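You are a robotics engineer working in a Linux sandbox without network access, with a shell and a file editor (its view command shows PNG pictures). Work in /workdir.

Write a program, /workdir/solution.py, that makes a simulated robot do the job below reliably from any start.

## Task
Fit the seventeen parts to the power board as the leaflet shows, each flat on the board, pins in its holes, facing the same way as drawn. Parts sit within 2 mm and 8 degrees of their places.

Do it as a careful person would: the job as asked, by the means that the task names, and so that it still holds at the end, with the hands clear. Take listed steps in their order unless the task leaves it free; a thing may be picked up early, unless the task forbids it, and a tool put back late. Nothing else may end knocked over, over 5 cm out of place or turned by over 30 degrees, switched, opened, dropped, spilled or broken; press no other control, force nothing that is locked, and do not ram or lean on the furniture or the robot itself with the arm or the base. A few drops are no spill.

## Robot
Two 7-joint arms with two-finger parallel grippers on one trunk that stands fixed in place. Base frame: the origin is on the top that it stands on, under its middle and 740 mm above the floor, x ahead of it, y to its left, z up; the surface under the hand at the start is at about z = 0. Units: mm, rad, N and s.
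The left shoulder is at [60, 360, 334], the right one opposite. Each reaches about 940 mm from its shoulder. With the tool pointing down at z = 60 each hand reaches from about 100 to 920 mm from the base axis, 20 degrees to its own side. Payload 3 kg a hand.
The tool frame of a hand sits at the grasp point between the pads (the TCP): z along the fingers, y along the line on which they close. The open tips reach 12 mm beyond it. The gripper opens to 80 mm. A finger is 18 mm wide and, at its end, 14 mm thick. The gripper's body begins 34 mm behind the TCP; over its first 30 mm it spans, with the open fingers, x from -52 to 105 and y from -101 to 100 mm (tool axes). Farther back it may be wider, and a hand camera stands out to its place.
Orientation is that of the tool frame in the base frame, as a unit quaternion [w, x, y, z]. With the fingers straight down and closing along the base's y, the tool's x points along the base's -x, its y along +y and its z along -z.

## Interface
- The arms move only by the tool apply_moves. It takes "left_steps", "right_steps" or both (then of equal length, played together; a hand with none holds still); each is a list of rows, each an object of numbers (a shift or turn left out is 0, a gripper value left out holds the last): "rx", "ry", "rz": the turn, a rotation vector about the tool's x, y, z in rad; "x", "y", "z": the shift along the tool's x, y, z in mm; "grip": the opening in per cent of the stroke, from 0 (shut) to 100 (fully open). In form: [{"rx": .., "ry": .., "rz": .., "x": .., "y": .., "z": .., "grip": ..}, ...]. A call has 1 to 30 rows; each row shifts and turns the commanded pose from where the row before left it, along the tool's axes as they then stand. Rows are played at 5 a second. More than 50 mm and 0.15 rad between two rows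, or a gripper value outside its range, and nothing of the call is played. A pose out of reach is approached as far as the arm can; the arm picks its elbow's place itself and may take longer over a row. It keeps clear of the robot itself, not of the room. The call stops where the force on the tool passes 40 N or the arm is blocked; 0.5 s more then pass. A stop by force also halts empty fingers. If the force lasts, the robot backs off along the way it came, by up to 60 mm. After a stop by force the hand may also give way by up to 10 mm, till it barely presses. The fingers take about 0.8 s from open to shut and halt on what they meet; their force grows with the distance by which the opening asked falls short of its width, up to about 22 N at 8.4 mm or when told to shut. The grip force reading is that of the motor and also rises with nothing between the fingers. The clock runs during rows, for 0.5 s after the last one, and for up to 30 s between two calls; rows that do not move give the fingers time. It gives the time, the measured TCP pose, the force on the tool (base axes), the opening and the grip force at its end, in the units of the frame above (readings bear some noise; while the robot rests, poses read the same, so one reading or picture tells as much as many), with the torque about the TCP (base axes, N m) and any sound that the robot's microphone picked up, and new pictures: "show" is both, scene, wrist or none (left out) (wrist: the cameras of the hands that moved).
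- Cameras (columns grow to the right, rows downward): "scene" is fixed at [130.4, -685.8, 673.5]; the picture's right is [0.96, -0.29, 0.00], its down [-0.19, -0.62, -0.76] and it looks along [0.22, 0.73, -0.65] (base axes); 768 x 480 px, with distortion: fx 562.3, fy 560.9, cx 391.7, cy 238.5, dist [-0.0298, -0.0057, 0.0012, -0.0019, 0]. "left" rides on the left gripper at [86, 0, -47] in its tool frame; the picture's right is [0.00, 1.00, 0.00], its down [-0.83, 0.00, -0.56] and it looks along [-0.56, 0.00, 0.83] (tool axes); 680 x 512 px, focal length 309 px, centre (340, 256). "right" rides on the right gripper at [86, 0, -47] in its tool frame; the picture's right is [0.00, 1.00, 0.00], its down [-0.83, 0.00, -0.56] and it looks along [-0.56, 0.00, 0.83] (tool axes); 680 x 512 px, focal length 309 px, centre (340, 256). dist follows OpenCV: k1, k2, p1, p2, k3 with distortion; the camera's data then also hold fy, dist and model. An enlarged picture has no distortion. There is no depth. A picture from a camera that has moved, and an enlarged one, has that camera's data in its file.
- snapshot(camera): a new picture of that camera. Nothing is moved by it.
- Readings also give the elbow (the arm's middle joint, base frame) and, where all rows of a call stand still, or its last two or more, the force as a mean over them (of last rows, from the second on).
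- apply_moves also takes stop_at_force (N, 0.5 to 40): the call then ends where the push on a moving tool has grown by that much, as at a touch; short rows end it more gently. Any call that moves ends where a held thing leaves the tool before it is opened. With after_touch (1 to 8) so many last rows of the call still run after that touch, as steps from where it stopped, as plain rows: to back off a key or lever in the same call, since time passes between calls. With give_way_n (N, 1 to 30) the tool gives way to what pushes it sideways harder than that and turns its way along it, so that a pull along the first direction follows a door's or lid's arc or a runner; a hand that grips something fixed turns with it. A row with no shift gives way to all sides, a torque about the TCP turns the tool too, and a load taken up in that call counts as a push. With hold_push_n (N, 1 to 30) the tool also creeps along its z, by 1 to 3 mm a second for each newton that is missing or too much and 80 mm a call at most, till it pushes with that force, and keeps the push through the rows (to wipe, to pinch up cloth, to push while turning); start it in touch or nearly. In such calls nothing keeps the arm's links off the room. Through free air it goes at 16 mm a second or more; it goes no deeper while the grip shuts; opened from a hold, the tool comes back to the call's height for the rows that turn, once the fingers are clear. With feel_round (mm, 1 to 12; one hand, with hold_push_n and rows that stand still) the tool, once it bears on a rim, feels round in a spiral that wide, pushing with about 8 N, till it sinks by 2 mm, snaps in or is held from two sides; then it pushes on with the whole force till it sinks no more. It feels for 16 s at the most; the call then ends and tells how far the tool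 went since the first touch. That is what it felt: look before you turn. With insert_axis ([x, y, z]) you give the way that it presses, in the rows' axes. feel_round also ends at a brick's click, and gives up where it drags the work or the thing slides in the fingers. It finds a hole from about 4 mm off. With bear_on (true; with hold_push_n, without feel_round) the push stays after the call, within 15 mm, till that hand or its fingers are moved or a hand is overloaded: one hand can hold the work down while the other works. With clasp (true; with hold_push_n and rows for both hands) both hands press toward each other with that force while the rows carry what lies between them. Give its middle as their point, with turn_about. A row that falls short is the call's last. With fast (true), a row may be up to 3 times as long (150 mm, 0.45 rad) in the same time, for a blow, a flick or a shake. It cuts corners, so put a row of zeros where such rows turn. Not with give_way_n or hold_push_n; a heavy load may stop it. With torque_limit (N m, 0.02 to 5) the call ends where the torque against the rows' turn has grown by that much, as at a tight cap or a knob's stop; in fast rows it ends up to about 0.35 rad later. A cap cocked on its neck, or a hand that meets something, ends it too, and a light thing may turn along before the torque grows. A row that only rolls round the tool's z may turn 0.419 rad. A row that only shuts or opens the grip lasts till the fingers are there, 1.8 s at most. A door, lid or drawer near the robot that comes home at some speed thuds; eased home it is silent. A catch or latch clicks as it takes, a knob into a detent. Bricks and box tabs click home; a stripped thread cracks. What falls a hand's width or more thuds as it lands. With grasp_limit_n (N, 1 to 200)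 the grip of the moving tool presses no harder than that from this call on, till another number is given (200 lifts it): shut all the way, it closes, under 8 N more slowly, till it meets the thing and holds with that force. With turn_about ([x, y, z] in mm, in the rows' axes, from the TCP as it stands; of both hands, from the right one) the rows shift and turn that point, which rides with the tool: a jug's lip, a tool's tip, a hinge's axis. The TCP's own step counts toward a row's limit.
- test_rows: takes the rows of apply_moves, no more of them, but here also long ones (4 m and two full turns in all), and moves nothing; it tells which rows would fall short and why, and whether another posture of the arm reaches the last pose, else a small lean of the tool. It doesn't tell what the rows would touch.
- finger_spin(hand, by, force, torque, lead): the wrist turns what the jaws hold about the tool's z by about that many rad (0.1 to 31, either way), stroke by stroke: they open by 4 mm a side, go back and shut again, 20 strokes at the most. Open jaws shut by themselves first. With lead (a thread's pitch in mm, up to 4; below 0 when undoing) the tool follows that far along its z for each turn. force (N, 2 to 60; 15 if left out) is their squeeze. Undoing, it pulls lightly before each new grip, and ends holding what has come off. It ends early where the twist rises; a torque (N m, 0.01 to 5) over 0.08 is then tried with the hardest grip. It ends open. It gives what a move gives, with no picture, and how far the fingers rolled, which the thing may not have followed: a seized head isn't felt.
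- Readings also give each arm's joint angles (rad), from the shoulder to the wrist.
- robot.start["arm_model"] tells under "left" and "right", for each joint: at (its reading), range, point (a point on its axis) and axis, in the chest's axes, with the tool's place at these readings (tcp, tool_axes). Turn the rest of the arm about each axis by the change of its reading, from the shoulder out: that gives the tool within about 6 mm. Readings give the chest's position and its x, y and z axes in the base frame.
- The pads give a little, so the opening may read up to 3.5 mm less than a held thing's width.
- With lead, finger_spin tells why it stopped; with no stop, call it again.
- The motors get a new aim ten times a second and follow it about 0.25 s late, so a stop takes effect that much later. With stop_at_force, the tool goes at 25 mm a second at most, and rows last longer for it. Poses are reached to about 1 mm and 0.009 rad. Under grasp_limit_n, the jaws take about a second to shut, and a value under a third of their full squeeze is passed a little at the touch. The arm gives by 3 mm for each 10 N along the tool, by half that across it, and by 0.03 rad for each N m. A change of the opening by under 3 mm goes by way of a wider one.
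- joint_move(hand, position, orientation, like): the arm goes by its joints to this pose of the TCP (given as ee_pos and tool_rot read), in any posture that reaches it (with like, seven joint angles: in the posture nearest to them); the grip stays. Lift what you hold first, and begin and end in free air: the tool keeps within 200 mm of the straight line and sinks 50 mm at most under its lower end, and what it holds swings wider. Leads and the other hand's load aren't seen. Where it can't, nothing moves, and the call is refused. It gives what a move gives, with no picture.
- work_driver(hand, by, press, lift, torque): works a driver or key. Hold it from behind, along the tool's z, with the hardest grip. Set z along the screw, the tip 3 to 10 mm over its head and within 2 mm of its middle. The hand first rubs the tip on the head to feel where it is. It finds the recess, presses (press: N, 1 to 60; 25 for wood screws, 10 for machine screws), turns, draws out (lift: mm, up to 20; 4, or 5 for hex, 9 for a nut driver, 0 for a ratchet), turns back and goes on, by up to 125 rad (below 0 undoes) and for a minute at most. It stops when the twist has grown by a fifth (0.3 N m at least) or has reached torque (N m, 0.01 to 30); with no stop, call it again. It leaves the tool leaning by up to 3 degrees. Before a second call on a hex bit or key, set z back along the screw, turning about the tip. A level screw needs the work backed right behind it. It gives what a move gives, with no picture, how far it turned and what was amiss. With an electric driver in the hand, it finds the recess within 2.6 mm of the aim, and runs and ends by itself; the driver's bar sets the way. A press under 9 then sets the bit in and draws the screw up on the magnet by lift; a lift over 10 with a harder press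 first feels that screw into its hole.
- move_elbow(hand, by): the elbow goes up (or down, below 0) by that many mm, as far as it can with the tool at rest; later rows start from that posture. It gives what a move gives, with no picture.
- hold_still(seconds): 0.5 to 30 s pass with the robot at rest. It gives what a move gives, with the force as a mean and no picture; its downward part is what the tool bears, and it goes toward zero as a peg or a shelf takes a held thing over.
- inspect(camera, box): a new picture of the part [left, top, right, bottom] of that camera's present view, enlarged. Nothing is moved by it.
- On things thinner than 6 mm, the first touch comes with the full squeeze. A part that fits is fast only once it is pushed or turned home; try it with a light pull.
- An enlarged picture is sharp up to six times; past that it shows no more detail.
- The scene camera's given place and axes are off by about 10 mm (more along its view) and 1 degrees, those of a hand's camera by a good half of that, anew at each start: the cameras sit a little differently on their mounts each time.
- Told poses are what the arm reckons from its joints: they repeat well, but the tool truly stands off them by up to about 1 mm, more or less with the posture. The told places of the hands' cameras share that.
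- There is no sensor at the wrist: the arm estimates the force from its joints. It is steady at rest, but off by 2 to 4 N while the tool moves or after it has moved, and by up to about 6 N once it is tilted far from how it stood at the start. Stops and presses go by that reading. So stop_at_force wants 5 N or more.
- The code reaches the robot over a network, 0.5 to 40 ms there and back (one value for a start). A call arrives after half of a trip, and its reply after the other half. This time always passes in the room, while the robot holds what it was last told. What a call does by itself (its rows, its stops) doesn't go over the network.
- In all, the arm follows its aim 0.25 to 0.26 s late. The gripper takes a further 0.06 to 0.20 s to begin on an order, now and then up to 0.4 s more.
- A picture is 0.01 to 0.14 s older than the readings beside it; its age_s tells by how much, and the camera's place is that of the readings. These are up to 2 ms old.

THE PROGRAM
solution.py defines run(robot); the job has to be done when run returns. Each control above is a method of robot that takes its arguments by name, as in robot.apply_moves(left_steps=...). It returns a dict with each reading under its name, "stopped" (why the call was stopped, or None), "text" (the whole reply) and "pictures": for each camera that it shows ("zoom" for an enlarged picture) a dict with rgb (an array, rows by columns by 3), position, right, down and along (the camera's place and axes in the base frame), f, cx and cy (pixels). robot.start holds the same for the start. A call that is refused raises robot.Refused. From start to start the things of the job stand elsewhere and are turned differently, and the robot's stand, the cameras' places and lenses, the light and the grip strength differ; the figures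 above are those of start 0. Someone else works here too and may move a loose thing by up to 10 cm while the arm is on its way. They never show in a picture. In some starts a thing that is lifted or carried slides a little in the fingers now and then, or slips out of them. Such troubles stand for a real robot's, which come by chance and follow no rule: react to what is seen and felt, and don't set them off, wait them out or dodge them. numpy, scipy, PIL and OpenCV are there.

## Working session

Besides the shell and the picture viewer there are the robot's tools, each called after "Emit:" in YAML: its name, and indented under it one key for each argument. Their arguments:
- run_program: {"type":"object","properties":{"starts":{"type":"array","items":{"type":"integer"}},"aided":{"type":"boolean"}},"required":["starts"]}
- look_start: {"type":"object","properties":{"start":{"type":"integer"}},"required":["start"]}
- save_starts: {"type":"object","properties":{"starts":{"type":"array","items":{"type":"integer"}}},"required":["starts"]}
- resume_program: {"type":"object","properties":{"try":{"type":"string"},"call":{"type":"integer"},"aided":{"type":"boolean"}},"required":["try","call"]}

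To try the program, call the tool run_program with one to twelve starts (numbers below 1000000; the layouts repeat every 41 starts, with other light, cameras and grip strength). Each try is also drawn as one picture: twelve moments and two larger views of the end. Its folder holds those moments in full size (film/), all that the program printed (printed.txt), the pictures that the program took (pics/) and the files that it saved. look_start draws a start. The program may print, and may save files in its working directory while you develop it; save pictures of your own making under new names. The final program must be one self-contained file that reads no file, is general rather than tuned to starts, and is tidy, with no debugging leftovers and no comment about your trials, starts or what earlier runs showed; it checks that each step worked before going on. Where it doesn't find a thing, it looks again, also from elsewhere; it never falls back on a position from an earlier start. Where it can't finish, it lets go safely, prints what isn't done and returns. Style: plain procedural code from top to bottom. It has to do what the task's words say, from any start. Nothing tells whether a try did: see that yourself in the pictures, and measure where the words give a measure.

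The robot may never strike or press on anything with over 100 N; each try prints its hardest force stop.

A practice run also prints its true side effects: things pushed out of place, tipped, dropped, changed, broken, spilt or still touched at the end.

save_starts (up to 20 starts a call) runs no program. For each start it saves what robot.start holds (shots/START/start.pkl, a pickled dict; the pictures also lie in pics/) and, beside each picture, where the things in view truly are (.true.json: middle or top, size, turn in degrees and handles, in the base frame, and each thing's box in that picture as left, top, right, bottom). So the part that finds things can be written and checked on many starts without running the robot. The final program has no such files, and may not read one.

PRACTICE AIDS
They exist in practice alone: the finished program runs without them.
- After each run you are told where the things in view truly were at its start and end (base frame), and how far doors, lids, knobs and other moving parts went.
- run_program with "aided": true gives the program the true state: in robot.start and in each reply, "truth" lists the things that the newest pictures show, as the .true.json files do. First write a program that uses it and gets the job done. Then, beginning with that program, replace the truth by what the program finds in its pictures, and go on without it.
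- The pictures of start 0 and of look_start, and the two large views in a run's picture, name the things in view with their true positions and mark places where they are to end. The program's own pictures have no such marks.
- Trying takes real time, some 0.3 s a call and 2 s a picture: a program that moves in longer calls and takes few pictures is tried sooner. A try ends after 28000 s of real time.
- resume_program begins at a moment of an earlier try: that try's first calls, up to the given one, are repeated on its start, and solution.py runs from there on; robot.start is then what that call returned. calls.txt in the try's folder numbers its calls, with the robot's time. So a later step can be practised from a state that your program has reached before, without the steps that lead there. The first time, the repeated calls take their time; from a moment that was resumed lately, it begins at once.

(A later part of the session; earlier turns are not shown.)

```bash
cd /workdir; cat src/30_models* src/40_vision*
```

```text
# ---------------------------------------------------------------- what the things look like

def holes_for(places):
    return np.array([(x + dx, y + dy, 0.0) for kind, x, y in places for dx, dy in PINS[kind]]).reshape(-1, 3)


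def block(paint, xs, ys, zs):
    """A box-shaped solid; a single number stands for a width about the middle."""
    return paint, grid(*[(-span / 2, span / 2) if np.isscalar(span) else span for span in (xs, ys, zs)])


def drum(paint, rings, centre=(0, 0), angles=np.arange(0, 360, 15)):
    """An upright round solid through rings given as radius and height."""
    return paint, np.array([(centre[0] + radius * np.cos(angle), centre[1] + radius * np.sin(angle), height)
                            for radius, height in rings for angle in np.radians(angles)])


def ring_piece(paint, first, last, half_depth, half_width):
    """The piece of the choke's upright ring between two angles from its top."""
    section = drum(paint, [(1, 0)], angles=np.arange(0, 360, 30))[1] * (half_depth, half_width, 0) + (7.6, 0, 0)
    ends = frame((0, 0, 14.25)) @ spin(1, np.radians([first - 90, last - 90]))
    return paint, apply(ends, section).reshape(-1, 3)


def cushion(paint, width, depth, zs, rim):
    """A box-shaped solid with its edges taken off."""
    inner = (width - 2 * rim, depth - 2 * rim, (zs[0] + rim, zs[1] - rim))
    spans = [(width, *inner[1:]), (inner[0], depth, inner[2]), (*inner[:2], zs)]
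    return paint, np.vstack([block(paint, *span)[1] for span in spans])


LEAFLET_LEAN = spin(1, 31 * DEGREE)
LEAFLET_DRAWINGS = [(90, 190, 202, 247), (-22, 67, 197, 250), (-202, -122, 205, 242), (70, 157, 97, 137),
                    (-42, 67, 105, 157), (-155, -75, 100, 137), (70, 157, 8, 32), (-45, 45, 32, 70), (-186, -85, 18, 79)]
SOLIDS = {
    "buzzer": [drum("black", [(8.5, 0), (8.5, 11.9)]), drum("any", [(1.6, 10), (1.6, 11.95)])],
    "white socket": [block("ivory", 22, 9.8, (0, 12.8)), block("any", 20, 7.8, (11, 12.85))],
    "red socket": [block("red", 14, 9.8, (0, 12.8)), block("any", 12, 7.8, (11, 12.85))],
    "terminal block": [block("green", 22.8, 12.9, (0, 17))]
    + [block("black", (x - 2.3, x + 2.3), (-6.5, -4), (2.9, 9.4)) for x in (-7.5, 0, 7.5)]
    + [drum("metal", [(2.7, 15), (2.7, 17.05)], (x, 0), np.arange(0, 360, 30)) for x in (-7.5, 0, 7.5)],
    "relay": [block("black", 15.5, 28.7, (0, 16.8)), block("white", 15.2, (9.6, 14.1), (15, 16.85))],
    "choke": [block("cream", 22, 15.8, (0, 2.7))]
    + [ring_piece("enamel", first, first + 32, 2.8, 2.8) for first in (-32, 0, 148, 180)]
    + [ring_piece("copper", side + first, side + first + 31, 4.0, 6.5)
       for side in (0, 180) for first in (31, 60, 89, 118)],
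    "film capacitor": [block("yellow", 11.3, 25.8, (0, 20.9))],
    "transformer": [block("black", 30.9, 23.7, (0, 6.6)), block("black", 34.7, 11.9, (6.6, 31.4)),
                    cushion("yellow", 22.3, 25.4, (9, 28.3), 1.2), drum("dot", [(2.3, 25), (2.3, 28.4)], (-6, 10.2))],
    "can capacitor": [drum("blue", [(10.2, 0), (11, 1.1), (11, 30.6), (10, 32)]),
                      drum("metal", [(8.7, 30), (8.7, 32.05)]),
                      drum("white", [(11.08, 4.9), (11.08, 30.7), (10.1, 32.1), (6.4, 4.9), (6.4, 32.1)],
                           angles=np.linspace(-119, -61, 5))],
    "heat sink": [block("metal", 34, 2.8, (0, 37.8)), block("black", 10, (-5.5, 0), (6, 15))]
    + [block("metal", (x - 0.65, x + 0.65), 13.7, (0, 37.8)) for x in (-16.9, -12.75, -8.6, 8.6, 12.75, 16.9)],
    "board": [block("black", 284, 160, (-24, -12)), block("board", 236, 144, (-12, 0))],
    "pad": [block("metal", 166, 159, (-18, -8)), block("foam", 160, 153, (-13, 0))],
    "leaflet": [(paint, apply(LEAFLET_LEAN, corners)) for paint, corners in [block("paper", (0, 1), 424, (3, 305))]
                + [block("drawing", (-0.2, 0.5), span[:2], span[2:]) for span in LEAFLET_DRAWINGS]],
}
TELLING_PAINTS = {"pin": 2.5, "dot": 3.0}
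ROUND_KINDS = ("buzzer", "can capacitor")
POLAR_KINDS = ("terminal block", "relay", "transformer", "can capacitor", "heat sink")
SIZES = {kind: np.ptp(np.vstack([corners for _, corners in SOLIDS[kind]]), axis=0) for kind in SOLIDS}
MIDDLES = {kind: np.array([0, 0, SIZES[kind][2] / 2 * (kind in PINS)]) for kind in SOLIDS}

# Boxes that the hands keep out of, in each thing's own axes.
BOUNDS = {kind: [(frame(MIDDLES[kind]), SIZES[kind] / 2, 0.0)] for kind in PINS}
BOUNDS["board"] = [box((-142, 142), (-80, 80), (-24, -12)), box((-126, 126), (-72, 72), (-12, 0))] + [
    box((x - 3, x + 3), (y - 3, y + 3), (-12, -5), margin=2.5) for x, y in grid((-133, 133), (-66, 66))] + [
    box((side * 108, side * 126), (-72, 72), (0, 2)) for side in (1, -1)]
BOUNDS["pad"] = [box((-83, 83), (-79.5, 79.5), (-18, -8)), box((-80, 80), (-76.5, 76.5), (-18, 0))]
BOUNDS["leaflet"] = [box((0, 3), (-212, 212), (0, 305), LEAFLET_LEAN), box((0, 190), (-212, 212), (0, 2))]

# For each paint: the hue and how far it strays (degrees), then the ranges of saturation and of brightness.
PAINTS = {
    "any": (0, 180, 0.0, 1.0, 0.0, 99.0), "pin": (0, 180, 0.0, 1.0, 0.0, 99.0),
    "table": (0, 180, 0.0, 0.07, 0.62, 1.2), "foam": (352, 12, 0.2, 0.48, 0.6, 2.5),
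    "board": (152, 12, 0.3, 1.0, 0.5, 1.6), "paper": (0, 180, 0.0, 0.25, 0.8, 3.0),
    "drawing": (140, 25, 0.22, 1.0, 0.15, 2.0), "metal": (0, 180, 0.0, 0.25, 0.1, 9.0),
    "black": (0, 180, 0.0, 0.3, 0.0, 0.85),
    "white": (0, 180, 0.0, 0.2, 1.15, 9.0), "ivory": (28, 22, 0.11, 0.22, 0.8, 9.0),
    "cream": (35, 22, 0.14, 0.35, 0.45, 9.0), "red": (3, 10, 0.55, 1.0, 0.5, 9.0),
    "dot": (3, 10, 0.55, 1.0, 0.5, 9.0), "green": (124, 12, 0.34, 1.0, 0.4, 9.0),
    "yellow": (44, 8, 0.48, 1.0, 0.5, 9.0), "blue": (224, 14, 0.36, 1.0, 0.3, 9.0),
    "copper": (22, 13, 0.4, 1.0, 0.12, 9.0), "enamel": (132, 25, 0.28, 1.0, 0.12, 9.0),
}
PAINT_NAMES = list(PAINTS)
PAINT_WORTH = np.float32([{"any": 0, "pin": 0, "metal": 0.15}.get(name, 1) for name in PAINTS])
GROUND_BRIGHTNESS = {"table": 1.0, "foam": 1.75, "board": 0.95}


def sphere_points(count):
    """Directions spread evenly over the sphere."""
    height, angle = (np.arange(count) + 0.5) * 2 / count - 1, np.arange(count) * np.pi * (3 - 5 ** 0.5)
    return np.c_[np.sqrt(1 - height ** 2) * np.cos(angle), np.sqrt(1 - height ** 2) * np.sin(angle), height]


DIRECTIONS = sphere_points(400)


def build_model(kind):
    """Points spread over the faces and along the edges of a thing's solids, and the planes that bound them."""
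    pins = [drum("pin", [(0.55, 1), (0.55, -3.3), (0.1, -PIN_LENGTH)], pin, np.arange(0, 360, 45))
            for pin in PINS.get(kind, [])]
    spacing = 0.6 if kind in PINS else 4.0
    planes, faces, edges = [], [], []
    for paint, corners in SOLIDS[kind] + pins:
        hull, weight = ConvexHull(corners), TELLING_PAINTS.get(paint, 1)
        planes.append(np.unique(hull.equations.round(5), axis=0))
        triangles, normals = corners[hull.simplices], hull.equations[:, :3]
        sides = triangles[:, 1:] - triangles[:, :1]
        areas = np.cumsum(length(np.cross(sides[:, 0], sides[:, 1])) / 2)
        chosen = np.searchsorted(areas, np.arange(spacing ** 2, areas[-1], 3 * spacing ** 2 / weight))
        shares = np.outer(np.arange(len(chosen)), (0.7548777, 0.5698403)) % 1
        shares = np.where(shares.sum(1, keepdims=True) > 1, 1 - shares, shares)
        points = triangles[chosen, 0] + np.einsum("ni,nij->nj", shares, sides[chosen])
        faces.append(np.c_[points, normals[chosen], np.full(len(chosen), PAINT_NAMES.index(paint))])
        for (one, corner), two in np.ndenumerate(hull.neighbors):
            bend = normals[one] @ normals[two]
            if one < two and bend < 0.9999 and paint != "drawing":
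                start, end = np.delete(triangles[one], corner, 0)
                count = round(length(end - start) * weight / spacing)
                edges += [np.r_[start + (end - start) * (index + 0.5) / count, unit(end - start), normals[one],
                                normals[two], bend < 0.6] for index in range(count)]
    body = np.vstack([corners for _, corners in SOLIDS[kind]])
    edges = np.array(edges)
    body = np.vstack([body[ConvexHull(body).vertices], edges[edges[:, 2] >= 0][::len(edges) // 70 + 1, :3]])
    return SimpleNamespace(planes=np.vstack(planes), starts=np.cumsum([0] + [len(own) for own in planes[:-1]]),
                           faces=np.vstack(faces), edges=edges, body=body, spacing=spacing, sketches={},
                           tips=np.reshape([(*pin, -PIN_LENGTH) for pin in PINS.get(kind, [])], (-1, 3)))


def in_sight(model, points, eye):
    """Which of the points no solid of the model hides from the eye."""
    rates = unit(eye - points) @ model.planes[:, :3].T + 1e-9
    reach = -(points @ model.planes[:, :3].T + model.planes[:, 3] + 0.02) / rates
    enter = np.maximum.reduceat(np.where(rates < 0, reach, 0), model.starts, 1)
    leave = np.minimum.reduceat(np.where(rates > 0, reach, np.inf), model.starts, 1)
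    return (np.maximum(enter, 0) >= leave).all(1)


def outline(model, eye):
    """The edge points that show from the eye, each with its direction."""
    toward = eye - model.edges[:, :3]
    one, two = (model.edges[:, 6:9] * toward).sum(1) > 0, (model.edges[:, 9:12] * toward).sum(1) > 0
    edges = model.edges[(one != two) | (one & (model.edges[:, 12] > 0)), :6]
    return edges[in_sight(model, edges[:, :3], eye)]


def sketch(model, eye, count):
    """So many points on the edges and on the faces that show from the eye, with their whole length and area."""
    edges = outline(model, eye)
    faces = model.faces[((eye - model.faces[:, :3]) * model.faces[:, 3:6]).sum(1) > 0]
    faces = faces[in_sight(model, faces[:, :3], eye)]
    lengths = np.cumsum(length(np.cross(edges[:, 3:6], unit(eye - edges[:, :3])))) * model.spacing
    areas = np.cumsum((faces[:, 3:6] * unit(eye - faces[:, :3])).sum(1)) * 3 * model.spacing ** 2
    shares = (np.arange(count) + 0.5) / count
    edges, faces = edges[np.searchsorted(lengths, shares * lengths[-1])], faces[np.searchsorted(areas, shares * areas[-1])]
    return np.c_[edges, faces[:, :3], faces[:, 6], np.tile((lengths[-1], areas[-1]), (count, 1))].astype(np.float32).T


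# ---------------------------------------------------------------- pictures

def camera_of(picture):
    return picture.tool @ cell.mounts[picture.hand]


def pixels(picture, points):
    """Where the points show in the picture."""
    local = apply(inverse(camera_of(picture)), points)
    return local[..., :2] / np.maximum(local[..., 2:], 1.0) * picture.focal + picture.centre


def rays(picture, places):
    """The directions, in the base frame, in which the picture's pixels look; each is 1 deep."""
    flat = (np.asarray(places, float) - picture.centre) / picture.focal
    return np.concatenate([flat, np.ones_like(flat[..., :1])], -1) @ camera_of(picture)[:3, :3].T


def on_level(picture, places, height):
    """The points at that height that the pixels show."""
    eye, directions = camera_of(picture)[:3, 3], rays(picture, places)
    return eye + directions * (height - eye[2]) / np.minimum(directions[..., 2:], -1e-3)


def take_picture(hand, point=None, span=0.0):
    """A picture from the hand's camera: its whole view, or enlarged so that it is span high round the point."""
    picture = SimpleNamespace(hand=hand, tool=tool(hand), opening=width_of(hand), focal=309.0, centre=(340, 256))
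    if point is None:
        shot = cell.robot.snapshot(camera=hand)["pictures"][hand]
    else:
        depth = apply(inverse(camera_of(picture)), point)[2]
        half = np.array([340, 256]) * np.clip(picture.focal * span / depth / 512, 1 / 6, 0.99)
        middle = np.clip(pixels(picture, point), half, (680, 512) - half)
        shot = cell.robot.inspect(camera=hand, box=np.r_[middle - half, middle + half].tolist())["pictures"]["zoom"]
    picture.rgb, picture.focal, picture.centre = shot["rgb"], shot["f"], np.array([shot["cx"], shot["cy"]]) - 0.5
    return picture


def backdrop(view, things):
    """For each pixel, the paint and the distance of the nearest known thing: table, fixture, part or robot."""
    rows, columns = view.rgb.shape[:2]
    places = np.stack(np.meshgrid(np.arange(columns), np.arange(rows)), -1)
    eye, directions = camera_of(view)[:3, 3], unit(rays(view, places)).astype(np.float32)
    distance = eye[2] / np.maximum(-directions[..., 2], 1e-3)
    paints = np.full((rows, columns), PAINT_NAMES.index("table"))
    solids = [(paint, thing.pose, corners) for thing in things for paint, corners in SOLIDS[thing.kind]
              if thing.kind not in PINS]
    boxes = [(thing.pose @ pose, half, 0.7) for thing in things if thing.kind in PINS
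             for pose, half, _ in BOUNDS[thing.kind]]
    boxes += [(view.tool @ pose, half, margin + 0.5) for pose, half, margin in finger_boxes(view.opening)]
    boxes += [(pose, half, 0.85 * margin) for pose, half, margin in furniture()[2:] if margin < 100]
    solids += [("any", pose, grid(*zip(-half - margin, half + margin))) for pose, half, margin in boxes]
    for paint, pose, corners in solids:
        corners = apply(pose, corners)
        spots = pixels(view, corners)
        (left, top), (right, bottom) = np.clip([spots.min(0), spots.max(0) + 2], 0, (columns, rows)).astype(int)
        if left < right and top < bottom:
            window = np.s_[top:bottom, left:right]
            planes = np.unique(ConvexHull(corners - eye).equations.round(4), axis=0).astype(np.float32)
            rates = np.moveaxis(directions[window] @ planes[:, :3].T, 2, 0) + 1e-9
            reach = -planes[:, 3, None, None] / rates
            enter = np.where(rates < 0, reach, 0).max(0)
            hit = (enter > 0) & (enter < np.where(rates > 0, reach, np.inf).min(0)) & (enter < distance[window])
            distance[window][hit], paints[window][hit] = enter[hit], PAINT_NAMES.index(paint)
    return paints, distance


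def paint_matches(colours):
    """How well each pixel agrees with each paint, from 0 to 1."""
    hue, saturation, brightness = cv2.split(cv2.cvtColor(colours, cv2.COLOR_RGB2HSV))
    level = np.log(brightness + 0.02)
    matches = []
    for own_hue, stray, pale, deep, dark, light in PAINTS.values():
        inside = np.minimum(level - float(np.log(dark + 1e-3)), float(np.log(light)) - level) / 0.25
        inside = np.minimum(inside, np.minimum(saturation - pale, deep - saturation) / 0.12)
        inside = np.minimum(inside, (stray - np.abs(np.abs(np.abs(hue - own_hue) - 180) - 180)) / 10)
        matches.append(np.clip(inside + 1, 0, 1))
    return np.array(matches, np.float32)


def slopes(colours, blur):
    """The colours' slopes along the columns and the rows, in units of the picture's grain."""
    smooth = np.log(cv2.GaussianBlur(colours, (0, 0), blur) + 0.3)
    across, down = cv2.Scharr(smooth, -1, 1, 0, scale=1 / 32), cv2.Scharr(smooth, -1, 0, 1, scale=1 / 32)
    grain = 1.5 * np.median(np.sqrt((across ** 2 + down ** 2).sum(2))[::3, ::3]) + 0.004
    return across / grain, down / grain


def edge_field(colours):
    """The thin edges of a picture: their strength times the cosine and the sine of twice their angle."""
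    across, down = slopes(colours, 0.7)
    field = np.dstack([(down ** 2 - across ** 2).sum(2), -2 * (across * down).sum(2)])
    strength, angle = np.sqrt(length(field)), np.arctan2(-field[..., 1], -field[..., 0]) / 2
    thin = cv2.Canny(*[np.int16(100 * strength * wave(angle)) for wave in (np.cos, np.sin)], 80, 160, L2gradient=True)
    return (unit(field) * ((thin > 0) * strength ** 2 / (strength ** 2 + 2.0))[..., None]).astype(np.float32)


def prepare(picture, things, point=None, reach=50.0, grain=0.4):
    """A piece of the picture round the point, with its edges and with what speaks for and against each paint."""
    view = SimpleNamespace(**vars(picture))
    if point is not None:
        scale = picture.focal / apply(inverse(camera_of(picture)), point)[2]
        limits = np.array(picture.rgb.shape[1::-1])
        low = np.clip(pixels(picture, point) - reach * scale, 0, limits - 24).astype(int)
        high = np.clip(pixels(picture, point) + reach * scale, low + 24, limits).astype(int)
        zoom = min(1 / (scale * grain), 1.0)
        view.rgb = cv2.resize(picture.rgb[low[1]:high[1], low[0]:high[0]].astype(np.float32), None, fx=zoom, fy=zoom,
                              interpolation=cv2.INTER_AREA)
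        view.focal, view.centre = picture.focal * zoom, (picture.centre - low + 0.5) * zoom - 0.5
    view.paints, view.distance = backdrop(view, things)
    colours = (view.rgb / cell.tints[picture.hand]).astype(np.float32)
    expected = np.array([GROUND_BRIGHTNESS.get(name, 0) for name in PAINTS])[view.paints]
    if (expected > 0).mean() > 0.05:
        colours /= np.float32(np.quantile(colours.max(2)[expected > 0] / expected[expected > 0], 0.55) + 1e-3)
    matches = paint_matches(cv2.GaussianBlur(colours, (0, 0), 0.7))
    evidence = matches * (2 - np.take_along_axis(matches, view.paints[None], 0)) - 1
    view.evidence = np.minimum(evidence, PAINT_WORTH[:, None, None])
    borders = cv2.morphologyEx(view.paints.astype(np.uint8), cv2.MORPH_GRADIENT, np.ones((5, 5)))
    busy = (borders > 0) | ~np.isin(view.paints, [PAINT_NAMES.index(name) for name in ("table", "foam")])
    field = edge_field(colours) * np.where(busy, 0.5, 1).astype(np.float32)[..., None]
    blurred = [cv2.GaussianBlur(field, (0, 0), blur) * blur * 2.6 for blur in (4.0, 2.0, 1.0)]
    view.fields = [field / np.maximum(length(field), 1)[..., None] for field in blurred]
    view.colours = colours
    return view


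# ---------------------------------------------------------------- matching models to pictures

def agreement(kind, poses, views, level):
    """How well the views agree with a thing in each pose, and the most that they could; level 0 is rough, 3 exact."""
    model, middle = cell.models[kind], MIDDLES[kind]
    scores, ideal = np.zeros(len(poses)), np.zeros(len(poses))
    for view in views:
        local = inverse(camera_of(view)) @ poses
        eyes = -np.einsum("nij,ni->nj", local[:, :3, :3], local[:, :3, 3])
        if level == 3:
            drawn = np.array([sketch(model, eye, 500) for eye in eyes])
        else:
            used, which = np.unique(((eyes - middle) @ DIRECTIONS.T).argmax(1), return_inverse=True)
            for index in set(used) - set(model.sketches):
                model.sketches[index] = sketch(model, middle + 400 * model.spacing * DIRECTIONS[index], 120)
            drawn = np.array([model.sketches[index][:, ::3 - level] for index in used])[which]
        turn, shift = local[:, :3, :3].astype(np.float32), local[:, :3, 3:].astype(np.float32)
        edges, along, faces = turn @ drawn[:, :3] + shift, turn @ drawn[:, 3:6], turn @ drawn[:, 6:9] + shift
        (edge_spots, edge_seen), (face_spots, face_seen) = spots_of(view, edges), spots_of(view, faces)
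        right, down = (along[:, :2] * edges[:, 2:] - edges[:, :2] * along[:, 2:]).swapaxes(0, 1)
        field = view.fields[min(level, 2)].reshape(-1, 2).take(edge_spots, 0)
        lined = (field[..., 0] * (right ** 2 - down ** 2) + field[..., 1] * 2 * right * down) / (right ** 2 + down ** 2 + 1e-9)
        paints = drawn[:, 9].astype(np.int32)
        painted = view.evidence.take(paints * view.paints.size + face_spots)
        edge_weight, face_weight = drawn[:, 10, 0], drawn[:, 11, 0] * 0.15 / model.spacing
        scores += edge_weight * ((lined - 0.25) * edge_seen).mean(1) + face_weight * (painted * face_seen).mean(1)
        shown = 0.3 + 0.7 * np.maximum(edge_seen.mean(1), face_seen.mean(1))
        ideal += shown * (0.75 * edge_weight + face_weight * PAINT_WORTH[paints].mean(1))
    return scores / len(views), ideal / len(views)


def spots_of(view, points):
    """The pixel numbers of points given in the camera's axes, and whether they are in the view and not hidden."""
    rows, columns = view.paints.shape
    scale = np.float32(view.focal) / np.maximum(points[:, 2], 1)
    column = (points[:, 0] * scale + np.float32(view.centre[0] + 0.5)).astype(np.int32)
    row = (points[:, 1] * scale + np.float32(view.centre[1] + 0.5)).astype(np.int32)
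    inside = (column > 0) & (column < columns) & (row > 0) & (row < rows)
    spots = (row * columns + column) * inside
    return spots, inside & ((points ** 2).sum(1) < (view.distance.take(spots) + 5) ** 2)


def map_ground():
    """Notes the least and the greatest height of the ground near each mm: for bodies, and for pins, which enter holes."""
    heights = np.zeros((2400, 1000), np.uint8)
    tops = [apply(plate.pose @ pose, half * [(1, 1, 1), (1, -1, 1), (-1, -1, 1), (-1, 1, 1)])
            for plate in cell.fixtures[:3] for pose, half, _ in BOUNDS[plate.kind]]
    for corners in sorted(tops, key=lambda corners: corners[:, 2].mean()):
        cv2.fillConvexPoly(heights, np.int32(np.round(corners[:, :2] + (200, 1200))), round(corners[:, 2].mean()))
    pierced = heights.copy()
    for plate in cell.fixtures[:3]:
        columns, rows = np.int32(np.round(apply(plate.pose, plate.holes)[:, :2] + (200, 1200))).T
        pierced[rows, columns] = 0
    cell.ground = np.array([[near(layer, np.ones((5, 5))) for near in (cv2.erode, cv2.dilate)]
                            for layer in (heights, pierced)])


def ground_at(points, layer=0):
    columns, rows = np.moveaxis(np.clip(points[..., :2] + (200.5, 1200.5), 0, (999, 2399)).astype(int), -1, 0)
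    return cell.ground[layer].reshape(2, -1).take(rows * 1000 + columns, 1)


def lowered(kind, poses):
    """The poses moved up or down until the part touches what is under it."""
    if kind not in PINS:
        return poses
    body, pins = apply(poses, cell.models[kind].body), apply(poses, cell.models[kind].tips)
    rises = np.maximum((ground_at(body) - body[..., 2]).max(-1), (ground_at(pins, 1) - pins[..., 2]).max(-1))
    poses = poses.copy()
    poses[:, 2, 3] += np.clip(0, *rises)
    return poses


def nudged(kind, poses, changes):
    """The poses shifted and turned about the thing's middle, along the base's axes."""
    result = frame(turn=changes[..., 3:]) @ poses
    result[..., :3, 3] += apply(poses, MIDDLES[kind]) + changes[..., :3] - apply(result, MIDDLES[kind])
    return result


def levelled(kind, pose):
    """The pose turned onto the side of the part that it is nearest to lying on."""
    up = pose[:3, np.abs(pose[2, :3]).argmax()]
    axis = np.cross(up * np.sign(up[2]), (0, 0, 1))
    return nudged(kind, pose, np.r_[0, 0, 0, unit(axis) * np.arcsin(length(axis))])


def mismatch(kind, poses, pose):
    """The distance of the middles and the angle between poses, where a half turn that changes nothing doesn't count."""
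    first, second = poses @ frame(MIDDLES[kind]), pose @ frame(MIDDLES[kind])
    distance, angle = apart(first, second)
    if kind == "buzzer":
        angle = np.arccos(np.clip(first[..., :3, 2] @ second[:3, 2], -1, 1))
    elif kind not in POLAR_KINDS:
        angle = np.minimum(angle, apart(first, second @ spin(2, np.pi))[1])
    return distance, angle


def best_few(kind, poses, scores, count, distance, angle):
    """The best poses that differ from each other by the distance or the angle."""
    poses, kept = poses[np.argsort(-scores)[:1500]], []
    while len(poses) and len(kept) < count:
        kept.append(poses[0])
        distances, angles = mismatch(kind, poses, poses[0])
        poses = poses[(distances > distance) | (angles > angle)]
    return np.array(kept)


def climb(kind, poses, views, level, spread, rounds, resting=True):
    """Improves each pose by trying ever smaller random changes."""
    for index in range(rounds):
        changes = cell.random.normal(size=(len(poses), 24, 6)) * spread * 0.8 ** index
        changes *= cell.random.random(changes.shape) < 0.6
        changes[:, 0] = 0
        tried = nudged(kind, poses[:, None], changes).reshape(-1, 4, 4)
        tried = lowered(kind, tried) if resting else tried
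        scores = agreement(kind, tried, views, level)[0].reshape(len(poses), -1)
        poses = tried.reshape(len(poses), -1, 4, 4)[np.arange(len(poses)), scores.argmax(1)]
    return poses, scores.max(1)


def search(kind, seeds, views, spread, resting=True):
    """The few poses near the seeds that agree best with the views."""
    seeds = lowered(kind, seeds) if resting else seeds
    poses = best_few(kind, seeds, agreement(kind, seeds, views, 0)[0], 24, 2.5 * spread[0], 0.45)
    poses = best_few(kind, *climb(kind, poses, views, 0, spread, 4, resting), 10, spread[0], 0.25)
    poses = best_few(kind, *climb(kind, poses, views, 1, spread * 0.5, 5, resting), 4, spread[0], 0.25)
    return best_few(kind, *climb(kind, poses, views, 2, spread * 0.25, 4, False), 3, spread[0], 0.25)


def polish(kind, pose, views, slack=(3, 3, 3, 0.2, 0.2, 0.2), reaches=(3, 2, 1.5, 1, 1)):
    """Draws the model's edges onto the nearest edges in the views; slack is how far the given pose may be off."""
    model, total, steps = cell.models[kind], np.zeros(6), np.arange(-7, 7.1, 0.5)
    outlines = [outline(model, apply(inverse(pose), camera_of(view)[:3, 3])) for view in views]
    for reach in reaches:
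        normal = np.diag(1 / np.square(slack))
        pull = -normal @ total
        for view, edges in zip(views, outlines):
            if not hasattr(view, "slopes"):
                view.slopes = slopes(view.colours, 0.7)
            points = apply(pose, edges[:, :3])
            spots = pixels(view, points)
            across = unit(pixels(view, apply(pose, edges[:, :3] + 0.1 * edges[:, 3:])) - spots) @ [(0, 1), (-1, 0)]
            line = (spots[:, None] + steps[:, None] * across[:, None]).astype(np.float32)
            right, down = (cv2.remap(slope, line, None, cv2.INTER_CUBIC) for slope in view.slopes)
            cosine, sine = across.T[:, :, None, None]
            strength = np.maximum(length(right * cosine + down * sine) - length(down * cosine - right * sine), 0)
            before, here, after = strength[:, :-2], strength[:, 1:-1], strength[:, 2:]
            worth = (here > before) * (here >= after) * here ** 2 / (here ** 2 + 6) * np.exp(-(steps[1:-1] / reach) ** 2 / 2)
            at = np.arange(len(points)), worth.argmax(1)
            offsets = steps[1:-1][at[1]] + 0.25 * (after - before)[at] / np.maximum((2 * here - before - after)[at], 1e-6)
            weights = worth[at] * spots_of(view, apply(inverse(camera_of(view)), points).T[None])[1][0] * 0.5
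            moves = np.stack([((pixels(view, points + 0.1 * axis) - spots) * across).sum(1) * 10 for axis in np.eye(3)], 1)
            rates = np.c_[moves, np.cross(points - apply(pose, MIDDLES[kind]), moves)]
            normal += rates.T @ (rates * weights[:, None])
            pull += rates.T @ (np.clip(offsets, -8, 8) * weights)
        change = np.linalg.solve(normal, pull)
        pose, total = nudged(kind, pose, change), total + change
    return pose


def quarter_turns(kind):
    """The ways to turn a part onto another of its sides."""
    turns = frame(turn=Rotation.create_group("O").as_rotvec())
    return np.concatenate([turns @ roll for roll in spin(2, np.radians((0, 30, 60) if kind in ROUND_KINDS else (0,)))])


def fit_part(kind, views, point, reach=10.0, guess=None):
    """The part of that kind near the point as the views show it, with its score and its lead over other poses."""
    middle, turns = frame(MIDDLES[kind]), quarter_turns(kind)
    spread = np.array([2.5, 2.5, 2.5, 0.2, 0.2, 0.2])
    rests = (spin(2, np.radians((0, 22, 45, 68)))[:, None] @ turns).reshape(-1, 4, 4) @ inverse(middle)
    steps = np.linspace(-reach, reach, int(reach / 2.5) + 1)
    seeds = (frame(point + grid(steps, steps, [0]))[:, None] @ rests).reshape(-1, 4, 4)
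    poses = [polish(kind, pose, views) for pose in [*search(kind, seeds, views, spread), guess] if pose is not None]
    best = poses[agreement(kind, np.array(poses), views, 3)[0].argmax()]
    alike = np.abs(np.abs(turns[:, :3, :3]) @ SIZES[kind] - SIZES[kind]).max(1) < 5.5
    alike = np.abs(turns[:, 2, 2]) > 0.9 if kind in ROUND_KINDS else alike
    flips, scores = climb(kind, best @ middle @ turns[alike] @ inverse(middle), views, 2, spread * 0.3, 3, False)
    others = [*best_few(kind, flips, scores, 4, 3, 0.4), *lowered(kind, levelled(kind, best)[None])]
    poses = np.array(poses + [polish(kind, pose, views) for pose in others])
    scores, ideal = agreement(kind, poses, views, 3)
    hovers = np.abs(lowered(kind, poses) - poses)[:, 2, 3]
    scores -= np.clip(hovers - 2, 0, 5) * 0.05 * ideal
    index = scores.argmax()
    rivals = scores[mismatch(kind, poses, poses[index])[1] > 0.5]
    pose = poses[index]
    if hovers[index] < 4:
        pose = polish(kind, lowered(kind, pose[None])[0], views, (1, 1, 0.06, 0.05, 0.05, 0.05), (3, 2, 1.5, 1))
    shares = sorted(np.divide(*agreement(kind, poses[[index]], [view], 3))[0] for view in views)
    return SimpleNamespace(kind=kind, pose=pose, score=scores[index], quality=([shares[0] / 3] + shares)[-2],
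                           lead=scores[index] - rivals.max(initial=0), doubt=0.5, place=None, checked=False,
                           setbacks=[])
```

```bash
cd /workdir; cat src/50_look* src/55_find*
```

```text
# ---------------------------------------------------------------- looking

def hands_for(point):
    """The hands in the order in which they suit a place; the one at work is favoured."""
    def unease(hand):
        working = apart(tool(hand), links(hand, PARKED)[6])[0] > 10
        return abs(length(point[:2] - (60, 360 * SIDE[hand])) - 500) - 150 * working
    return sorted(HANDS, key=unease)


def look(hand, point, span, distance, judge, target=None):
    """Takes the camera to the reachable view of the point that the judge likes best, and takes a picture."""
    heading = np.arctan2(-tool(hand)[0, 1], tool(hand)[1, 1])
    yaw, tilt, right, down, stretch = grid(np.radians(np.arange(0, 360, 30)), np.radians((0, 17, 34)), (-0.45, 0, 0.45),
                                           (-0.35, -0.05), (1.0, 1.5)).T
    goals = spin(2, heading + yaw) @ FINGERS_DOWN @ spin(1, tilt)
    cameras = goals @ cell.mounts[hand]
    toward = -(cameras[:, :3, :3] @ unit(np.c_[right, down, np.ones_like(right)])[..., None])[..., 0]
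    goals[:, :3, 3] = point + toward * distance * stretch[:, None] - cameras[:, :3, 3]
    shift, turn = apart(goals, tool(hand))
    boxes, sight = obstacles(), point + toward[:, None] * np.geomspace(14, distance, 14)[:, None]
    hidden = np.clip(8 - point_gaps(sight, obstacles(target)).min((1, 2)), 0, 8) / 8
    fingered = np.maximum(down + span / 2 / (distance * stretch) - 0.3, 0)
    costs = judge(goals, toward) + 0.5 * turn + shift / 500 + 3 * hidden + 8 * fingered + 2 * (stretch - 1)
    for batch in np.array_split(np.argsort(costs), 12):
        batch = batch[box_gaps(goals[batch], hand_boxes(width_of(hand)), boxes).min(1) > 18]
        if len(batch):
            joints, effort = postures(hand, goals[batch], boxes)
            for index in np.argsort(effort + costs[batch])[:2]:
                if np.isfinite(effort[index]) and go(hand, joints[index]):
                    return take_picture(hand, point, span)
    return None


def fresh_view(point, pictures, height, gap):
    """A judge that likes views from that high an angle which lie the gap away from those of the pictures."""
    def judge(goals, toward):
        costs = 3 * np.abs(np.arcsin(np.clip(toward[:, 2], -1, 1)) - height)
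        for picture in pictures:
            between = np.arccos(np.clip(toward @ unit(camera_of(picture)[:3, 3] - point), -1, 1))
            costs += 6 * np.maximum(gap - between, 0)
        return costs
    return judge


def hole_matches(picture, plate, shift, reach):
    """For each hole in the picture, how much the board or pad round its expected place looks like one, every 0.25 mm."""
    half = int((reach + 3) * 4)
    offsets = np.dstack([*np.meshgrid(*[np.arange(-half, half + 1) / 4] * 2), np.zeros((2 * half + 1,) * 2)]) + shift
    radius = np.hypot(*np.mgrid[-12:13, -12:13]) / 4
    pattern = np.select([radius < 1.1, radius < 2.3], [0, 1], 0.25 if plate.kind == "board" else 1)
    pattern, red, matches = cv2.GaussianBlur(np.float32(pattern), (0, 0), 1.2), np.float32(picture.rgb[..., 0]), {}
    for index, hole in enumerate(plate.holes):
        if np.all(np.abs(pixels(picture, apply(plate.pose, hole + shift)) - (340, 256)) < (328, 244)):
            flat = cv2.remap(red, np.float32(pixels(picture, apply(plate.pose, offsets + hole))), None, cv2.INTER_CUBIC)
            matches[index] = cv2.matchTemplate(flat, pattern, cv2.TM_CCOEFF_NORMED)
    return matches


def peak(match):
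    """The offset in mm of a match's best place from its middle, and its height."""
    row, column = np.add(np.unravel_index(match[1:-1, 1:-1].argmax(), match[1:-1, 1:-1].shape), 1)
    fine = [(after - before) / 2 / max(2 * here - before - after, abs(after - before), 1e-6)
            for before, here, after in (match[row, column - 1:column + 2], match[row - 1:row + 2, column])]
    return np.r_[(np.add((column, row), fine) - len(match) // 2) / 4, 0], match[row, column]


def find_holes(picture, plate, reach):
    """The holes that show in the picture: their places on the board or pad, and in the picture."""
    matches = hole_matches(picture, plate, np.zeros(3), reach)
    if len(matches) < 2:
        return np.zeros((0, 3)), np.zeros((0, 2))
    votes = sum(cv2.dilate(np.maximum(match, 0) ** 4, np.ones((5, 5))) for match in matches.values())
    shift = peak(cv2.GaussianBlur(votes, (0, 0), 2))[0]
    peaks = {index: peak(match) for index, match in hole_matches(picture, plate, shift, 2.5).items()}
    good = [index for index in peaks if peaks[index][1] > 0.65]
    seen = plate.holes[good] + shift + np.reshape([peaks[index][0] for index in good], (-1, 3))
    return plate.holes[good], pixels(picture, apply(plate.pose, seen))


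def calibrate(hand, guess):
    """Finds how the hand's camera sits, and the board's pose as this arm reckons it, from views of the holes."""
    def errors(values):
        cell.mounts[hand] = CAMERA_MOUNT @ frame(values[:3], values[3:6])
        board.pose = guess @ frame(values[6:9], values[9:])
        misses = [(pixels(picture, apply(board.pose, holes)) - spots).ravel() for picture, holes, spots in found]
        return np.concatenate(misses + [values / [4, 4, 4, 0.01, 0.01, 0.01, 30, 30, 0.5, 0.002, 0.002, 0.1]])

    def judge(goals, toward):
        costs = 3 * np.abs(toward[:, 2] - 0.93)
        for picture, _, _ in found:
            costs += 4 * np.maximum(1.1 - apart(goals, picture.tool)[1], 0)
            costs += np.abs(goals[:, 2, 2] - picture.tool[2, 2]) < 0.08
        return costs

    found, values = [], np.zeros(12)
    board = cell.boards[hand] = SimpleNamespace(kind="board", pose=guess, holes=holes_for(PLACES))
    for _ in range(7):
        picture = look(hand, guess[:3, 3], 190, 240, judge) if len(found) < 4 else None
        if picture is None:
            break
        holes, spots = find_holes(picture, board, 18)
        if len(holes) >= 14:
            found.append((picture, holes, spots))
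            values = least_squares(errors, values, loss="soft_l1", f_scale=0.7, x_scale="jac").x
            errors(values)
    return len(found) >= 3


def fit_holes(picture, plate, slack):
    """The pose of the board or pad as its holes in the picture give it, and how many of them bear that out."""
    def errors(change):
        misses = pixels(picture, apply(nudged(plate.kind, plate.pose, change), holes)) - spots
        return np.r_[misses.ravel(), change / slack]

    holes, spots = find_holes(picture, plate, 3 * slack[0])
    fit = least_squares(errors, np.zeros(6), loss="soft_l1", f_scale=0.7, x_scale=slack)
    count = (length(fit.fun[:-6].reshape(-1, 2)) < 1.5).sum()
    return nudged(plate.kind, plate.pose, fit.x * (count > 1)), count


def fit_pad_holes(pad, pictures):
    """Finds which kit's holes a pad has and just where they lie, from the picture that shows it best."""
    picture = min(pictures, key=lambda picture: length(pixels(picture, pad.pose[:3, 3]) - (340, 256)))
    kits = [SimpleNamespace(kind="pad", pose=pad.pose, holes=holes_for(kit)) for kit in KITS]
    poses, counts = zip(*[fit_holes(picture, kit, (3, 3, 0.1, 1e-4, 1e-4, 0.03)) for kit in kits])
    if max(counts) > 5:
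        pad.pose, pad.holes = poses[np.argmax(counts)], kits[np.argmax(counts)].holes


def fit_fixture(kind, views, about, xs, ys, yaws):
    """The best fit of a fixture among level poses about the given one."""
    choices = grid(xs, ys, [0], [0], [0], np.radians(yaws))
    poses = search(kind, about @ frame(choices[:, :3], choices[:, 3:]), views, np.array([10, 10, 0, 0, 0, 0.08]))
    pose = polish(kind, poses[0], views, (9, 9, 0.01, 1e-5, 1e-5, 0.1))
    return SimpleNamespace(kind=kind, pose=pose, holes=holes_for(PLACES if kind == "board" else []),
                           doubt=3.0 if kind == "leaflet" else 0.5)


def wide_picture(hand, y):
    """A picture of the whole table from high up; it also gives the colour cast of the hand's camera."""
    joints, effort = postures(hand, (frame((330, y, 400)) @ FINGERS_DOWN @ spin(1, 14 * DEGREE))[None], obstacles())
    if np.isfinite(effort[0]):
        go(hand, joints[0])
    picture = take_picture(hand)
    colours = cv2.blur(picture.rgb[:330, 120:560].astype(np.float32), (5, 5))[::3, ::3].reshape(-1, 3) + 1
    usual = np.median(colours, 0)
    for _ in range(4):
        usual = np.median(colours[np.argsort(length(np.log(colours / usual)))[:len(colours) // 3]], 0)
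    cell.tints[hand] = usual
    return picture


def fit_board(pictures):
    views = [prepare(picture, []) for picture in pictures]
    return fit_fixture("board", views, frame((0, 0, BOARD_TOP)), range(140, 520, 20), range(-660, 661, 20),
                       range(-120, -59, 12))


def fit_surroundings(pictures, board):
    """Finds the foam pad on each side of the board and the leaflet behind it."""
    views = [prepare(picture, [board]) for picture in pictures]
    under, level = frame([(*board.pose[:2, 3], height) for height in (0, FOAM_TOP)])
    things = [fit_fixture("pad", views, level, range(-120, 121, 20), side * np.arange(200, 381, 20), range(-126, -53, 12))
              for side in (1, -1)]
    things.append(fit_fixture("leaflet", views, under, range(90, 260, 15), range(-160, 161, 20), range(-24, 25, 6)))
    cell.fixtures = [board] + things
    map_ground()


def set_up():
    """Finds the board, the pads and the leaflet and calibrates both cameras; tells whether that worked."""
    cell.unknown = [box((150, 700), (-1200, 1200), (0, 290))]
    for hand in HANDS:
        draw_back(hand)
    pictures = [wide_picture("right", -150)]
    board = fit_board(pictures)
    pictures.append(wide_picture("right", np.clip(board.pose[1, 3] - 130, -630, 0)))
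    fit_surroundings(pictures, fit_board(pictures))
    board = cell.fixtures[0]
    cell.wall = board.pose[0, 3] + 395
    cell.unknown = [box((150, 900), (board.pose[1, 3] + 610, 1500), (0, 200))]
    if not calibrate("right", board.pose) or not calibrate("left", cell.boards["right"].pose):
        return False
    pictures.append(wide_picture("left", np.clip(board.pose[1, 3] + 130, -120, 60)))
    board.pose = frame((cell.boards["left"].pose - cell.boards["right"].pose)[:3, 3] / 2) @ cell.boards["right"].pose
    fit_surroundings(pictures, board)
    return True


def look_over(point, span=250, height=75 * DEGREE):
    """Two steep pictures of the table round a point, from one hand."""
    for hand in hands_for(point):
        pictures = []
        for _ in range(2):
            fresh = fresh_view(point, pictures, height, 32 * DEGREE)
            picture = look(hand, point, span, 300, lambda goals, toward: fresh(goals, toward) + 2 * goals[:, 0, 1] ** 2)
            pictures += [picture] * (picture is not None)
        if pictures:
            return pictures
    return []


# ---------------------------------------------------------------- finding the parts

# The paints that give parts away, the plainest first: how much of it must show, and the kinds that it may mean.
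MARKS = {"yellow": (0.3, ["film capacitor", "transformer"]), "blue": (0.25, ["can capacitor"]),
         "copper": (0.2, ["choke"]), "green": (0.3, ["terminal block"]), "red": (0.25, ["red socket"]),
         "ivory": (0.25, ["white socket"]), "metal": (0.17, ["heat sink"]), "black": (0.35, ["relay", "buzzer"])}
WORK_AREA = (290, 535)


def middle_of(part):
    return apply(part.pose, MIDDLES[part.kind])


def hints(picture):
    """The places where the picture shows something that may be a part: its paint, how plainly, and where."""
    view = prepare(picture, all_but(None), on_level(picture, (340, 256), 0), 1000, 0.7)
    scale = view.focal / np.median(view.distance)
    plain = np.isin(view.paints, [PAINT_NAMES.index(name) for name in ("table", "foam")])
    free = ~np.isin(view.paints, [PAINT_NAMES.index(name) for name in ("any", "paper", "drawing")])
    found = []
    for paint, (least, _) in MARKS.items():
        shown, size = view.evidence[PAINT_NAMES.index(paint)], 5 * scale
        if paint == "metal":
            shown, size = np.where(plain, length(view.fields[2]), 3 * shown), 10 * scale
        heat = cv2.GaussianBlur(np.maximum(shown, 0) * free, (0, 0), size, borderType=cv2.BORDER_CONSTANT)
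        heat -= cv2.blur(heat, (int(12 * size),) * 2)
        tops = (heat > least) & (heat == cv2.dilate(heat, np.ones((int(10 * scale) * 2 + 1,) * 2)))
        for row, column in np.argwhere(tops):
            point = camera_of(view)[:3, 3] + unit(rays(view, (column, row))) * (view.distance[row, column] - 12)
            if np.all(np.abs(point - cell.fixtures[0].pose[:3, 3])[:2] < WORK_AREA):
                found.append((paint, heat[row, column], point))
    return found


def views_of(point, pictures, things, reach=45.0, grain=0.5):
    """Up to three views of the point, all from the hand whose pictures show it best."""
    def room(picture):
        spot = pixels(picture, point)
        return np.minimum(spot, (680, 512) - spot).min()

    hand = max(HANDS, key=lambda hand: sum(np.clip(room(other), 0, 50) for other in pictures if other.hand == hand))
    ranked = sorted((other for other in pictures if other.hand == hand and room(other) > 10), key=room, reverse=True)
    return [prepare(picture, things, point, reach, grain) for picture in ranked[:3]]


def gap_to_parts(point, parts):
    return min((point_gaps(apply(inverse(part.pose), point), BOUNDS[part.kind])[0] for part in parts), default=99)


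def missing(kind):
    return sum(place[0] == kind for place in PLACES) - sum(part.kind == kind for part in cell.parts)


def times_refuted(part):
    return sum(kind == part.kind and length(point - middle_of(part)) < 12 for kind, point in cell.refuted)


def spot_parts(pictures, least):
    """Adds the missing parts that the pictures show, with at least that quality, to the known ones."""
    def belief(part):
        return part.quality - 0.2 * times_refuted(part)

    found = [hint for picture in pictures for hint in hints(picture)]
    tried, doubtful = [], []
    for paint, _, point in sorted(found, key=lambda hint: (list(MARKS).index(hint[0]), -hint[1])):
        kinds = MARKS[paint][1]
        known = any(paint == other and length(point - place) < 12 for other, place in tried)
        if known or not any(missing(kind) for kind in kinds) or gap_to_parts(point, cell.parts) < 5:
            continue
        tried.append((paint, point))
        views = views_of(point, pictures, all_but(None))
        if views:
            part = max((fit_part(kind, views, point) for kind in kinds), key=lambda part: part.score)
            (cell.parts if belief(part) > 0.36 and missing(part.kind) else doubtful).append(part)
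    for part in sorted(doubtful, key=belief, reverse=True):
        if part.quality > least and missing(part.kind) and gap_to_parts(middle_of(part), cell.parts) > 4:
            cell.parts.append(part)


def survey():
    """Finds all the loose parts anew, over the whole work area."""
    centre = np.r_[cell.fixtures[0].pose[:2, 3], 10] + cell.random.uniform(-1, 1, 3) * (25, 40, 0) * bool(cell.parts)
    pictures = []
    for row, y in enumerate((420, 210, 0, -210, -420)):
        for x in (-95, 95)[::(-1) ** row]:
            pictures += look_over(centre + (x, y, 0))
    for pad in cell.fixtures[1:3] if pictures else []:
        fit_pad_holes(pad, pictures)
    map_ground()
    cell.parts = [part for part in cell.parts if part.place]
    spot_parts(pictures, 0.06)


def look_again(point):
    """Finds the loose parts near the point anew, and looks everywhere if one of them is then missing."""
    count = len(cell.parts)
    pictures = look_over(point)
    cell.parts = [part for part in cell.parts if part.place or length(middle_of(part) - point) > 60]
    spot_parts(pictures, 0.25)
    if len(cell.parts) < count:
        survey()


def examine(hand, part):
    """Finds a part's pose from close by; tells whether it still lies about where it was thought to."""
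    point, views, seen = middle_of(part), [], part
    for height in np.radians((58, 52, 42, 42)):
        picture = look(hand, point, 85, 150, fresh_view(point, views, height, 58 * DEGREE), part)
        views += [prepare(picture, all_but(part), point, 42)] if picture else []
        if picture and len(views) > 1:
            seen = fit_part(part.kind, views, point, 8, seen.pose)
            if seen.quality < 0.1 or seen.lead > 13 and seen.quality > 0.3:
                break
    if seen.quality < (0.15 if times_refuted(part) else 0.3):
        cell.refuted.append((part.kind, point))
        look_again(point)
        return False
    part.pose = seen.pose
    return True
```

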